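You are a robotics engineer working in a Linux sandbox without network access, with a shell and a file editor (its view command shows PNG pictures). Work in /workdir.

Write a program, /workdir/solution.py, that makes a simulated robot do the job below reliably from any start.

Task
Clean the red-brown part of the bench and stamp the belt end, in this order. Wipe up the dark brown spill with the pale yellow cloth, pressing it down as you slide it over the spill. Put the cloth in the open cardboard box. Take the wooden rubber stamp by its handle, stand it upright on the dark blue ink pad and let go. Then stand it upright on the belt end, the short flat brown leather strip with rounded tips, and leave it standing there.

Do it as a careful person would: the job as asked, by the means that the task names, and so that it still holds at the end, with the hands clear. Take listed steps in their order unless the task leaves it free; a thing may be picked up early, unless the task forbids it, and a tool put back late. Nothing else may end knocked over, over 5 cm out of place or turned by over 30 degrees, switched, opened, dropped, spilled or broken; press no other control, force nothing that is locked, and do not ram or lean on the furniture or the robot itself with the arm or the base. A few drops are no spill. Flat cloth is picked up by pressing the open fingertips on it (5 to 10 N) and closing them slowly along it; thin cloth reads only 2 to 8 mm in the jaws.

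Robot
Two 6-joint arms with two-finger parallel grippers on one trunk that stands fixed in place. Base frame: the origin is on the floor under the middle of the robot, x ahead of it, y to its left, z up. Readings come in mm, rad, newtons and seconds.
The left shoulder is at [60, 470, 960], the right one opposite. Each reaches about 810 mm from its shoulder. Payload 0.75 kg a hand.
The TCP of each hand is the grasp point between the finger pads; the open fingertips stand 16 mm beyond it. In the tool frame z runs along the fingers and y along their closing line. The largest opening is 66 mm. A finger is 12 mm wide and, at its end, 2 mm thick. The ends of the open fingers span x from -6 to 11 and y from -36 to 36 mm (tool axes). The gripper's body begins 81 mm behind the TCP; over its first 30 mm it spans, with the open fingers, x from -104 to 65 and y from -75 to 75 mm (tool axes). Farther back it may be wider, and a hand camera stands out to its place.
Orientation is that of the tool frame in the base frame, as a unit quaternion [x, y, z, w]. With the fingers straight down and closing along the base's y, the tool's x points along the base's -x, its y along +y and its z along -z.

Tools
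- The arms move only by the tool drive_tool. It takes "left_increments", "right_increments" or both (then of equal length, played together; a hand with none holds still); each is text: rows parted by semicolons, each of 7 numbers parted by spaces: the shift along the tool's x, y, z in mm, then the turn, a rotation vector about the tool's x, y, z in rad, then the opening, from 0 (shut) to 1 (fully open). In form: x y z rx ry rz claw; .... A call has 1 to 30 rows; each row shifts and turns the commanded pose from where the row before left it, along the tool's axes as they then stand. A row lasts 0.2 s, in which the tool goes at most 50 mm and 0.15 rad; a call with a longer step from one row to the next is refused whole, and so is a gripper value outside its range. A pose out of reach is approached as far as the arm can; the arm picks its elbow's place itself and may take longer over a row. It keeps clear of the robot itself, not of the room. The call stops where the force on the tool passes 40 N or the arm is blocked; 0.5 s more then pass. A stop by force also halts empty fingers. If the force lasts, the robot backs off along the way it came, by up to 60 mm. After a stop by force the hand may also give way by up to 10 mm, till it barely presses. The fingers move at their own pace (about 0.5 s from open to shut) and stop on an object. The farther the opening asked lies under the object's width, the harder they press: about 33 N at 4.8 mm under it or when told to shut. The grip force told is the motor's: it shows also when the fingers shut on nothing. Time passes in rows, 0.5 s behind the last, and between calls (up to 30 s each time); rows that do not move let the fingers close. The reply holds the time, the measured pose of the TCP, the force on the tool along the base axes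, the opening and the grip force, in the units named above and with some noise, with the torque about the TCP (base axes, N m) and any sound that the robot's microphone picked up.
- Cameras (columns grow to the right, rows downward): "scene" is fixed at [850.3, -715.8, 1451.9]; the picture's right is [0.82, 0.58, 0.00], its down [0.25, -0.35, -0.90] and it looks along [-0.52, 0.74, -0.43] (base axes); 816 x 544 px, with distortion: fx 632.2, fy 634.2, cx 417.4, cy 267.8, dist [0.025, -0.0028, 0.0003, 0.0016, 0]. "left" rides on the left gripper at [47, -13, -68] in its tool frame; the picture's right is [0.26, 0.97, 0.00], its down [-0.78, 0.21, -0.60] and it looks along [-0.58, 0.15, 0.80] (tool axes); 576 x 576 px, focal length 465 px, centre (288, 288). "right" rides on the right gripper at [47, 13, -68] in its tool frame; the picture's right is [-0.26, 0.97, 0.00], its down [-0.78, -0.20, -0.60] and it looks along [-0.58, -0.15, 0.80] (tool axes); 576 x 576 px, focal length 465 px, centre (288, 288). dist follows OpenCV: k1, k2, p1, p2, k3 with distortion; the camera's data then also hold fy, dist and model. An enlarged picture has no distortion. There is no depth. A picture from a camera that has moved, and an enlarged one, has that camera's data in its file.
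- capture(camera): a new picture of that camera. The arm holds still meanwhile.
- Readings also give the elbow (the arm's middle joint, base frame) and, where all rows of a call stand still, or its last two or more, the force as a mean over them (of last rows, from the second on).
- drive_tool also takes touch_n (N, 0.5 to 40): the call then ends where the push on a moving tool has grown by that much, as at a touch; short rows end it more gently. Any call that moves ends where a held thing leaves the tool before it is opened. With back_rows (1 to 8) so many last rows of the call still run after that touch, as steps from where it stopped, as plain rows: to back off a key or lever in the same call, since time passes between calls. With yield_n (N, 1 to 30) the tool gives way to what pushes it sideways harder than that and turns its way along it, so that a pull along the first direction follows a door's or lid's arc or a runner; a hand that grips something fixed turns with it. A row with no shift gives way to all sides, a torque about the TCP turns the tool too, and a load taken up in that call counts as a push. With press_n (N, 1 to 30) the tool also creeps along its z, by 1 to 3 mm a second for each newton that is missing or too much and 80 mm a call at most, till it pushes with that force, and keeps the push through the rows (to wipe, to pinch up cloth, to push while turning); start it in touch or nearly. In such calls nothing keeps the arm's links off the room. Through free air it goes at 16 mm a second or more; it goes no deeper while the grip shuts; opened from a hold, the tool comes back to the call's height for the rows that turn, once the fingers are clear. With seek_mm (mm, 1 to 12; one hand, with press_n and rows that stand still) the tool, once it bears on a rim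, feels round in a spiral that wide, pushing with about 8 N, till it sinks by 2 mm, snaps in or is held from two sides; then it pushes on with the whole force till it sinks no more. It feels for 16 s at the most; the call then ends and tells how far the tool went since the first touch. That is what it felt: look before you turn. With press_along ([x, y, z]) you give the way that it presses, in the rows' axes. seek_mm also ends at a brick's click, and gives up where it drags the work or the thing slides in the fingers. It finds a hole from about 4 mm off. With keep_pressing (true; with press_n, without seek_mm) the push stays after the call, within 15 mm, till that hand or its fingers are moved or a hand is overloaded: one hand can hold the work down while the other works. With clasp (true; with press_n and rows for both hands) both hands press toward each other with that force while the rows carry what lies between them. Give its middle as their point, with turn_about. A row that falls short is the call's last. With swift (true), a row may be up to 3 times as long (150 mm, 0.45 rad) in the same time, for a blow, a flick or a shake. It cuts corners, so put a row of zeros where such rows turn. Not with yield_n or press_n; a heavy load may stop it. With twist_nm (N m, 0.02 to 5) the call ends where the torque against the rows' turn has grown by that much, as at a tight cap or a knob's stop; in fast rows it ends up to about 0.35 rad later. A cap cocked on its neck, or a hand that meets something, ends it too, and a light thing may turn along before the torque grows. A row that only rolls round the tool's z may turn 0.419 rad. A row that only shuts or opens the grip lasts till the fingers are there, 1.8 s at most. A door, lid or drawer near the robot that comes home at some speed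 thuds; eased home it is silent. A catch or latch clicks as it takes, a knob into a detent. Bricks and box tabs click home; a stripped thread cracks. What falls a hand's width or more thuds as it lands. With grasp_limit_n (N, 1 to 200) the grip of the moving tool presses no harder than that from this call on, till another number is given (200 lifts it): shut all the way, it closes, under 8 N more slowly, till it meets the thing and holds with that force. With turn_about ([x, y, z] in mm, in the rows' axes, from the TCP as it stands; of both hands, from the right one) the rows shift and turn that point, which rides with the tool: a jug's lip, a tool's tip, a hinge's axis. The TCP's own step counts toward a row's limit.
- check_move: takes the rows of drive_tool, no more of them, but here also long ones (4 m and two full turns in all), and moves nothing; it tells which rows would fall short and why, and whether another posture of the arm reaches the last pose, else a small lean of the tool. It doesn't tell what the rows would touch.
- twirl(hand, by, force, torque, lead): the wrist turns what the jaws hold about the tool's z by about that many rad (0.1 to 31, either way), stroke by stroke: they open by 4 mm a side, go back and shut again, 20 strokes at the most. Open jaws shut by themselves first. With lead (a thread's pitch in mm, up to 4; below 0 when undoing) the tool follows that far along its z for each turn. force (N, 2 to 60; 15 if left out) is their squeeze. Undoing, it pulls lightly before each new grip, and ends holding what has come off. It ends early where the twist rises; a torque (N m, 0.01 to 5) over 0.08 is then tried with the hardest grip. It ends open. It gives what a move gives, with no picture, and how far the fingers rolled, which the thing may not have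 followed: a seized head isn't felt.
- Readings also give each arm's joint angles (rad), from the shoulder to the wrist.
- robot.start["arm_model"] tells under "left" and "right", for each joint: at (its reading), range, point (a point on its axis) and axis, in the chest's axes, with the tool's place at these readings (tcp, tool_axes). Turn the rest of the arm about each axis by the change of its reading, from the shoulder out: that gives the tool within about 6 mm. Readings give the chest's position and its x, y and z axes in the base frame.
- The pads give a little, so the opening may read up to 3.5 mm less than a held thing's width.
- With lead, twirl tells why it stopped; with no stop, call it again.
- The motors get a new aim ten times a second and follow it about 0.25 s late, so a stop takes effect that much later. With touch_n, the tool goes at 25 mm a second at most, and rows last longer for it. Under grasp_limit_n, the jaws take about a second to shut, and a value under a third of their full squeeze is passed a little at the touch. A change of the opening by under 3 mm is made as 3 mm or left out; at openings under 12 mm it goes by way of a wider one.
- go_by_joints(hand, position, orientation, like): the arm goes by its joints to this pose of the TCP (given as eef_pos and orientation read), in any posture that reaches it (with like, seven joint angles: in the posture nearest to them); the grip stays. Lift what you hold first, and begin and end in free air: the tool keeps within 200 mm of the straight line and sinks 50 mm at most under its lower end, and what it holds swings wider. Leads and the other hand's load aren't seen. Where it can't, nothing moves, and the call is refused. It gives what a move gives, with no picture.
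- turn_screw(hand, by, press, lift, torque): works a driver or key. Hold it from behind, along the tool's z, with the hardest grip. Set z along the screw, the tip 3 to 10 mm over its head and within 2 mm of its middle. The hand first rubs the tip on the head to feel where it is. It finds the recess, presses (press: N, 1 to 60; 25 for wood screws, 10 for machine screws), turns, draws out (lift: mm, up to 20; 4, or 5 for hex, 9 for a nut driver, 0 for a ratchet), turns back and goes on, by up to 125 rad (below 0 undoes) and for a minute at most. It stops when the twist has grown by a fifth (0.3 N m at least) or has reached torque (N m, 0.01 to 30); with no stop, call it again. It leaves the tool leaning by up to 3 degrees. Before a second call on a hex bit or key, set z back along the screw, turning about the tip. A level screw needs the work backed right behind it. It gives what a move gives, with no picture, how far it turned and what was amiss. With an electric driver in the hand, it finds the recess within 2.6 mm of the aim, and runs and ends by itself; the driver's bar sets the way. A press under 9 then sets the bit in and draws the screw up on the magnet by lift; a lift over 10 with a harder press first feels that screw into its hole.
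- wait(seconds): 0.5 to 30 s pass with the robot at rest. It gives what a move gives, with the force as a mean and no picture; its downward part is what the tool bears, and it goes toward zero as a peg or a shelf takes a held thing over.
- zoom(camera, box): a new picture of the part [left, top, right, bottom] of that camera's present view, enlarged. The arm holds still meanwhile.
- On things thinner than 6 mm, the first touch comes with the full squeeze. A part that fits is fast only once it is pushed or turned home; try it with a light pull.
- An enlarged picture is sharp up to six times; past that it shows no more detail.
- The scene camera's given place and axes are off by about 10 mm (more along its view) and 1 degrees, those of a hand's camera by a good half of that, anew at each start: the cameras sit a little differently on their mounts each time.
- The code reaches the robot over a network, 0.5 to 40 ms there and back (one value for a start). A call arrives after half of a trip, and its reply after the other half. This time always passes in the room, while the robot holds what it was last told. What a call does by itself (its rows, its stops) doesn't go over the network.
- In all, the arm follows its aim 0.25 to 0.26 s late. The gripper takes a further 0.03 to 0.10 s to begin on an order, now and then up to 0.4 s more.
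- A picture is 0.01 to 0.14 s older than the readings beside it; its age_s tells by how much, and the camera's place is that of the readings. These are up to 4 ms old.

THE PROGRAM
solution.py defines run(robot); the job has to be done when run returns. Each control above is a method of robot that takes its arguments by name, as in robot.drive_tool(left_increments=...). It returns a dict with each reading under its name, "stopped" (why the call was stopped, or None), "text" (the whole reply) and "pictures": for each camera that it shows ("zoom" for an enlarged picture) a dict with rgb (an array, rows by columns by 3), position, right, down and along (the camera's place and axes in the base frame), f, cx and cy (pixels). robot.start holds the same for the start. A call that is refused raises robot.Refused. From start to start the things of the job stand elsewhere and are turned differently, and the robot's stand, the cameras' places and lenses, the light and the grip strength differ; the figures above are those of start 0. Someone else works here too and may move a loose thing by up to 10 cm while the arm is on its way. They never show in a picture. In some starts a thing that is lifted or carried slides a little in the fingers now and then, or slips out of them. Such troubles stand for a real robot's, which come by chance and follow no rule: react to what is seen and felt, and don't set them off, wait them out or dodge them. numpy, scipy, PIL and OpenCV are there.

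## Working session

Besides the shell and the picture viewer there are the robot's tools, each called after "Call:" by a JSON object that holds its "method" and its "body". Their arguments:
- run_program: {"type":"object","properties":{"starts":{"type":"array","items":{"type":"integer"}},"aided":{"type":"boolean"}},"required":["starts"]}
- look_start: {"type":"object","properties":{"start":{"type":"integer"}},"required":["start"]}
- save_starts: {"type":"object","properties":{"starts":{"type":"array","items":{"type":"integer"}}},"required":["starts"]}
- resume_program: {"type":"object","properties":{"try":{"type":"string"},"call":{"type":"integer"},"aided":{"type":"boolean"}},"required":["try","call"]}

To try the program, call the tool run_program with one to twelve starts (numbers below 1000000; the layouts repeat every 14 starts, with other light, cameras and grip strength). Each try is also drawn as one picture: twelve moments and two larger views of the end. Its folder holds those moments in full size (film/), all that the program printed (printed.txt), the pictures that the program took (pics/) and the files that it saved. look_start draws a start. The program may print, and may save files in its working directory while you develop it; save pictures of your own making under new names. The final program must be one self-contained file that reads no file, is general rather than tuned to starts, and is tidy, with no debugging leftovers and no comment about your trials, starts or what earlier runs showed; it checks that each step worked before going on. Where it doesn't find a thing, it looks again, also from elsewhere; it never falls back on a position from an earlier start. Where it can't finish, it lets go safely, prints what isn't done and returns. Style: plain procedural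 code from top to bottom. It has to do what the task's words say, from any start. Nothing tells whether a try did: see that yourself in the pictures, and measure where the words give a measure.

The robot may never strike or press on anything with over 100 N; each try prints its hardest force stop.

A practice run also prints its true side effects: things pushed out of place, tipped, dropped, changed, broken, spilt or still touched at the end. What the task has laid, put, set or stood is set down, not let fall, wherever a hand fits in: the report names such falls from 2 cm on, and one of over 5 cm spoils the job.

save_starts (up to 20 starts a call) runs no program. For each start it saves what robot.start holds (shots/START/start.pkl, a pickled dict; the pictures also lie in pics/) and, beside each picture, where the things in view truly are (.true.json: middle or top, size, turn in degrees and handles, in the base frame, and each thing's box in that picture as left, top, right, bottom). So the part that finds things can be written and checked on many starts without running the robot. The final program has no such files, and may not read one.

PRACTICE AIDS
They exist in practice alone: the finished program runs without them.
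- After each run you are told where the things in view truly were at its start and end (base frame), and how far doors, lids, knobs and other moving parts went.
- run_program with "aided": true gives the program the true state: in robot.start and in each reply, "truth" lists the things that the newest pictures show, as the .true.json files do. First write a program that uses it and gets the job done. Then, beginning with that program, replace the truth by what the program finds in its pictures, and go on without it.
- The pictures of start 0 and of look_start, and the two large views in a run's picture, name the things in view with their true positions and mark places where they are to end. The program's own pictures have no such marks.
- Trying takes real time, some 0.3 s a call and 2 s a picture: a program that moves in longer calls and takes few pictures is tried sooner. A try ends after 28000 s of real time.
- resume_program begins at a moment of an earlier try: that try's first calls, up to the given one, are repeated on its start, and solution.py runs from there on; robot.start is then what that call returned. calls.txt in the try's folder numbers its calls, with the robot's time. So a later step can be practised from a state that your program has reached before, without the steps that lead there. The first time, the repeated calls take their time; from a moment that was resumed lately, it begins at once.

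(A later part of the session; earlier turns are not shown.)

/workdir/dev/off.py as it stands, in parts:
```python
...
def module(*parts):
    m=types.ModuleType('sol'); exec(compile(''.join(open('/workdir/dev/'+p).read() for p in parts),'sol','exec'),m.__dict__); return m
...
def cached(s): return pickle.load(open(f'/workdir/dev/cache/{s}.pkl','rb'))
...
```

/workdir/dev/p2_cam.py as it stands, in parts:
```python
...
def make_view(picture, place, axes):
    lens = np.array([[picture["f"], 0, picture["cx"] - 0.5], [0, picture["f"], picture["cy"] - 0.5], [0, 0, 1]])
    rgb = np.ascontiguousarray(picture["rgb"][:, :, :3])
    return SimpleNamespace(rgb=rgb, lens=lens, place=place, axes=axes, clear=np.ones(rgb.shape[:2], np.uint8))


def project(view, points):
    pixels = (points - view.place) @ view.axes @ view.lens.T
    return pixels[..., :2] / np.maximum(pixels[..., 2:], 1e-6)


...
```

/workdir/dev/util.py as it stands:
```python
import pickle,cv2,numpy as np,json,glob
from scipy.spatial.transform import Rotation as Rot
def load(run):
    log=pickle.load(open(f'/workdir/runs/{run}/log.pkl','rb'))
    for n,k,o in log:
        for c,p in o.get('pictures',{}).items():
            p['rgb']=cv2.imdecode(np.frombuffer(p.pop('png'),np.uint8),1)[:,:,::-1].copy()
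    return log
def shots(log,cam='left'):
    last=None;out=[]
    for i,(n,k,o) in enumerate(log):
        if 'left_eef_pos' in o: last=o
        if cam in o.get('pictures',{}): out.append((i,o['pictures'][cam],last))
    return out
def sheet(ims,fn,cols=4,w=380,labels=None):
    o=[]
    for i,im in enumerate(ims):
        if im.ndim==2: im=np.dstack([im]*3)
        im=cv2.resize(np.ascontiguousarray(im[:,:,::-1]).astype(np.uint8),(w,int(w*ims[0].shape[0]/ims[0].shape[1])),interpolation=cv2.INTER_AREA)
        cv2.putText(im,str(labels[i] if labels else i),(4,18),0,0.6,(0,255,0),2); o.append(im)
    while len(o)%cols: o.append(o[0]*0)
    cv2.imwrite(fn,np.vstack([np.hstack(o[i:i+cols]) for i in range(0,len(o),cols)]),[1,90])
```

View /workdir/dev/a.jpg

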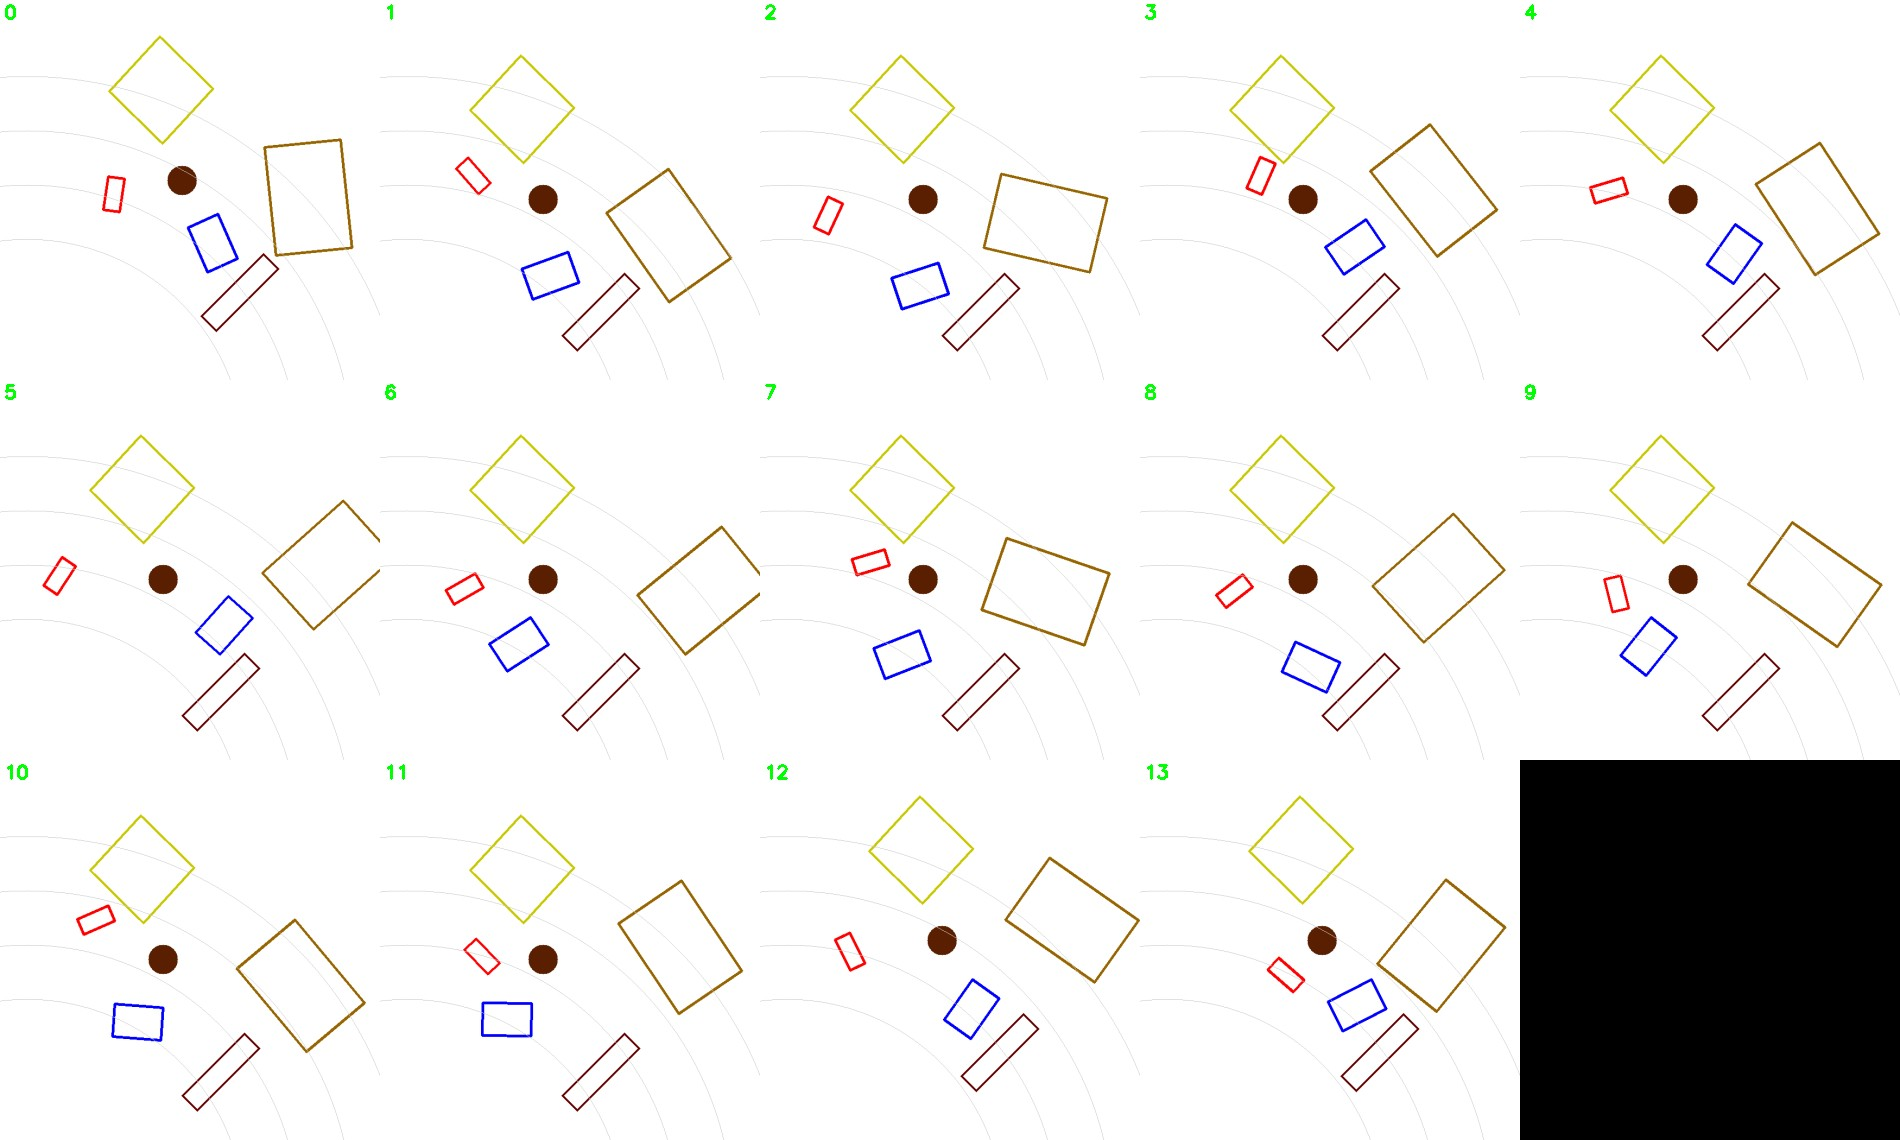

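```bash
cd /workdir/dev && cat ../runs/005_start6/printed.txt | cut -c1-120; python - <<'E'
from util import *
L=load('005_start6')
ims=[];lab=[]
for i,(n,k,o) in enumerate(L):
    for c,p in o.get('pictures',{}).items():
        if i>10:
            im=p['rgb']
            if c=='zoom': im=im[:,137:137+542]
            ims.append(im); lab.append(f'{i} {c}')
sheet(ims,'a.jpg',7,280,lab)
E
```

```text
go       t1.8 [417.8, 229.6, 1101.6] F [-17.0, 9.6, -10.9] w 66.0 0.0  
go       t5.1 [422.4, 229.4, 1100.2] F [-2.2, 0.0, 0.9] w 66.0 0.1  
go       t7.7 [420.7, 230.5, 1100.1] F [4.4, -2.7, 5.7] w 66.0 0.0  
go       t9.4 [510.2, 364.0, 1051.8] F [-19.9, 4.7, -7.5] w 66.0 0.0  
go       t10.1 [517.0, 363.5, 1052.7] F [-22.0, 4.4, -10.3] w 66.0 0.0  
go       t11.6 [517.6, 364.4, 999.0] F [13.5, -2.2, 5.0] w 66.0 0.2  
go       t12.3 [516.5, 365.6, 994.9] F [21.4, -3.7, 4.3] w 66.0 0.0  
go       t13.1 [515.2, 364.2, 1000.8] F [22.6, -4.0, 4.6] w 66.0 0.1  
go       t13.8 [513.3, 362.9, 1001.0] F [4.2, -1.2, -6.3] w 66.0 0.1  
go       t15.7 [516.9, 362.4, 968.2] F [6.5, -2.2, 5.4] w 66.0 0.1  
go       t16.8 [514.5, 363.7, 955.4] F [-0.3, -0.3, 4.9] w 66.0 0.0  
go       t17.5 [512.9, 364.8, 947.0] F [-16.2, 2.7, -3.2] w 66.0 0.0  
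go       t18.2 [514.9, 364.4, 949.9] F [-19.1, 4.1, -4.2] w 66.0 0.0  
grip     t20.8 [516.0, 363.7, 950.7] F [-2.7, 0.2, 2.8] w 25.1 20.1  
go       t22.6 [514.1, 365.1, 976.0] F [-4.2, -0.2, -8.0] w 25.8 0.3  
roll 20.152411120922125
go       t24.1 [418.3, 263.4, 1008.6] F [17.0, -9.1, 2.5] w 25.1 19.9  
go       t24.9 [412.7, 264.8, 1006.1] F [16.6, -8.9, 3.0] w 25.1 20.1  
go       t26.4 [411.5, 263.5, 986.4] F [5.9, -3.1, 4.6] w 25.1 19.9  
go       t27.3 [411.8, 262.2, 981.8] F [1.3, -2.3, 5.8] w 25.1 19.9  
go       t28.0 [411.4, 264.2, 973.7] F [-12.1, 6.5, -3.7] w 25.1 20.4  
go       t28.7 [412.7, 264.9, 974.1] F [-12.5, 6.7, -5.5] w 25.1 19.4  
down     t29.7 [413.1, 264.8, 974.1] F [-4.5, 2.1, 2.0] w 25.1 20.2  
down     t30.6 [414.5, 263.7, 974.0] F [1.0, -0.8, 5.5] w 25.1 19.7  
down     t31.5 [415.0, 263.5, 971.3] F [2.7, -1.0, 6.4] w 25.1 20.0  
down     t32.4 [414.9, 263.9, 968.5] F [1.9, -1.7, 6.3] w 25.1 19.7  
down     t33.3 [415.1, 263.5, 965.6] F [1.7, -2.4, 9.8] w 25.1 19.7  
down     t34.3 [416.5, 263.2, 964.6] F [5.8, -3.9, 14.4] w 25.1 19.6  
down     t35.2 [416.6, 263.2, 964.5] F [8.1, -4.9, 18.7] w 25.1 19.6  
down     t36.1 [416.7, 263.1, 964.4] F [8.0, -4.6, 21.1] w 25.1 19.5  
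down     t37.0 [416.9, 263.1, 964.3] F [5.8, -3.1, 23.8] w 24.8 19.6  
down     t38.5 [417.2, 263.2, 958.1] F [3.9, -1.6, 18.7] w 22.8 19.6  
open     t40.7 [417.7, 263.5, 957.9] F [-0.1, 1.1, -1.8] w 65.8 0.0  
go       t41.7 [409.2, 267.0, 953.4] F [-12.7, 8.6, -4.0] w 65.8 0.0  
go       t42.9 [412.9, 264.2, 960.6] F [-8.6, 6.5, -5.5] w 65.8 0.0  
go       t43.6 [415.2, 262.7, 960.7] F [12.3, -7.8, 1.1] w 65.8 0.0  
go       t44.3 [414.3, 262.8, 962.5] F [14.9, -7.8, -1.3] w 65.8 0.0  
grip     t46.6 [413.3, 263.4, 963.1] F [10.9, -6.9, -0.8] w 24.4 18.9  
go       t48.7 [410.5, 265.2, 1019.6] F [1.6, -0.3, -8.4] w 24.4 19.3  
roll 55.29949803784419
go       t50.4 [325.8, 115.6, 1008.8] F [-10.9, 14.6, -7.0] w 24.4 19.1  
go       t51.1 [324.1, 112.5, 996.7] F [-8.2, 11.5, -3.8] w 24.4 18.7  
go       t52.6 [326.4, 109.3, 971.0] F [0.3, -1.9, 6.2] w 24.4 18.6  
go       t53.3 [324.9, 112.0, 965.1] F [1.0, -3.2, 4.7] w 24.4 18.7  
go       t54.0 [324.9, 112.9, 964.2] F [3.8, -5.5, 4.3] w 24.4 18.8  
go       t54.8 [324.4, 113.8, 963.9] F [-2.9, 3.5, -2.6] w 24.4 18.7  
down     t55.7 [324.5, 114.0, 963.0] F [5.3, -6.9, 3.6] w 24.4 18.8  
down     t56.6 [325.0, 113.5, 961.8] F [3.5, -5.7, 4.5] w 24.4 18.6  
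down     t57.5 [324.6, 114.0, 959.5] F [3.7, -5.1, 4.8] w 24.4 18.5  
down     t58.4 [324.6, 113.6, 957.3] F [2.4, -3.7, 4.6] w 24.4 19.7  
down     t59.4 [324.8, 113.3, 955.9] F [1.2, -1.6, 6.1] w 24.4 18.9  
down     t60.3 [325.1, 113.4, 954.3] F [2.3, -4.6, 11.3] w 24.4 18.3  
down     t61.2 [325.8, 113.3, 954.1] F [6.8, -7.3, 16.6] w 24.4 18.1  
down     t62.1 [326.1, 113.3, 953.9] F [5.3, -8.3, 19.7] w 24.4 18.4  
down     t63.0 [326.3, 113.0, 953.8] F [4.2, -6.1, 21.4] w 24.4 18.0  
down     t64.4 [326.4, 112.6, 950.6] F [2.8, -5.0, 19.4] w 23.2 17.5  
open     t66.9 [326.3, 112.9, 950.9] F [-3.3, 5.6, -2.5] w 66.0 0.1  
go       t69.2 [324.7, 115.6, 994.0] F [-6.8, 9.8, -7.4] w 66.0 0.1  
```

View /workdir/dev/a.jpg

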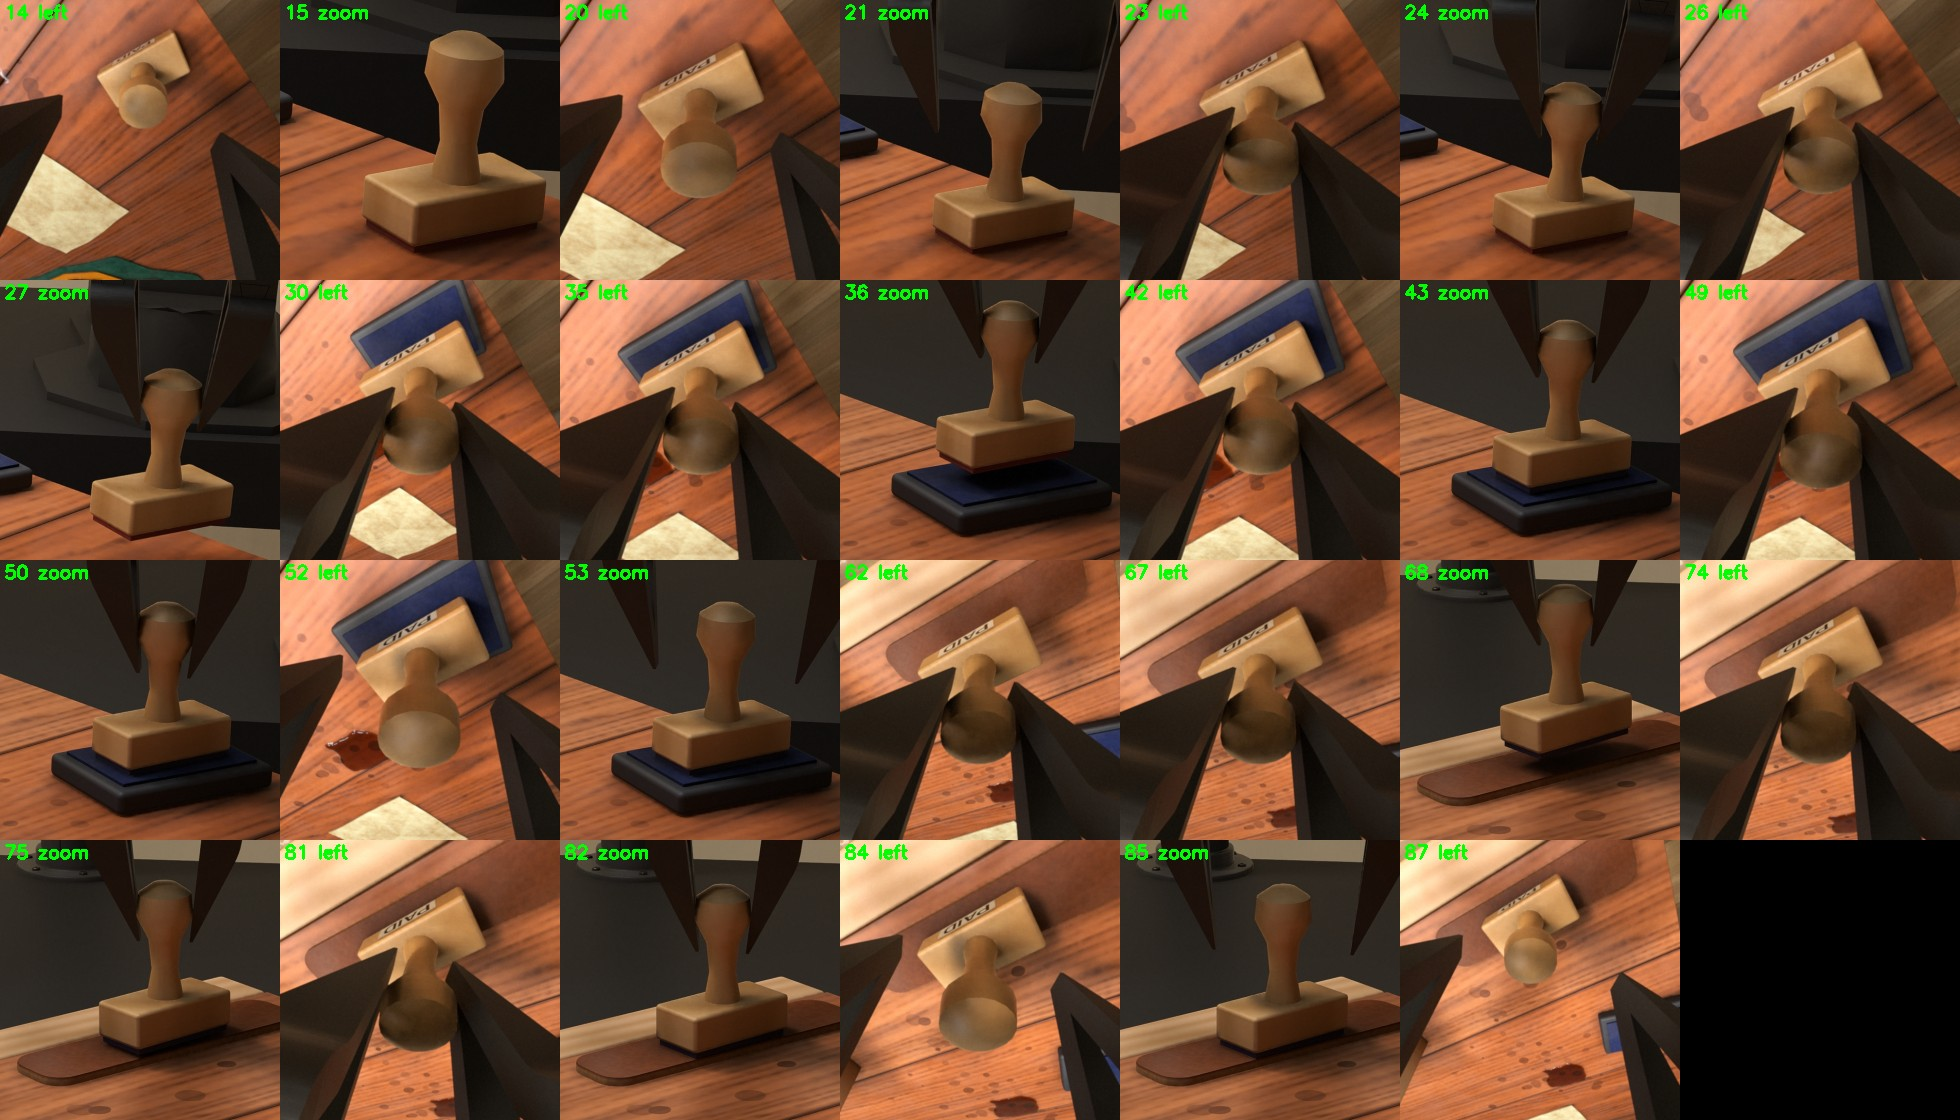

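```bash
cd /workdir/dev && cat > t6.py <<'E'
from off import *
m=module('p1_arm.py','p2_cam.py','p3_see.py')
rig,V,sc=cached(20)
print(rig.mount[0],rig.given_mount[0])
ims=[]
def finger(width,side):
    z=np.array([16,-40.]); hw=np.array([5.5,25]); th=np.array([2.5,20])
    return np.array([[3+a*hw[k],side*(width/2+b*th[k]),z[k]] for k in (0,1) for a in (-1,1) for b in (0,1)])
def show(rgb,width,mount):
    v=m.make_view(dict(f=465,cx=288,cy=288,rgb=rgb),*mount); im=np.uint8(255*(rgb/255)**0.6).copy()
    for side in (-1,1):
        P=finger(width,side); print(((P-v.place)@v.axes[:,2]).min())
        h=cv2.convexHull(np.int32(m.project(v,P))); cv2.polylines(im,[h],True,(0,255,0),1)
    ims.append(im)
show(V[3].rgb,66,rig.mount); show(V[10].rgb,66,rig.mount)
L=load('005_start6')
for i in (30,62): show(L[i][2]['pictures']['left']['rgb'],26,rig.mount)
rig,V,sc=cached(28)
L=load('004_start14')
for i in (18,31): show(L[i][2]['pictures']['left']['rgb'],2.3,rig.mount)
sheet(ims,'a.jpg',3,576)
E
python t6.py
```

```text
[ 50.04  -7.72 -73.89] [ 47.42 -12.62 -67.67]
33.273044419399945
45.912598579656475
33.273044419399945
45.912598579656475
36.2124756194596
42.973167379596816
36.2124756194596
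42.973167379596816
42.23933455196206
45.654936136073616
42.23933455196206
45.654936136073616
```

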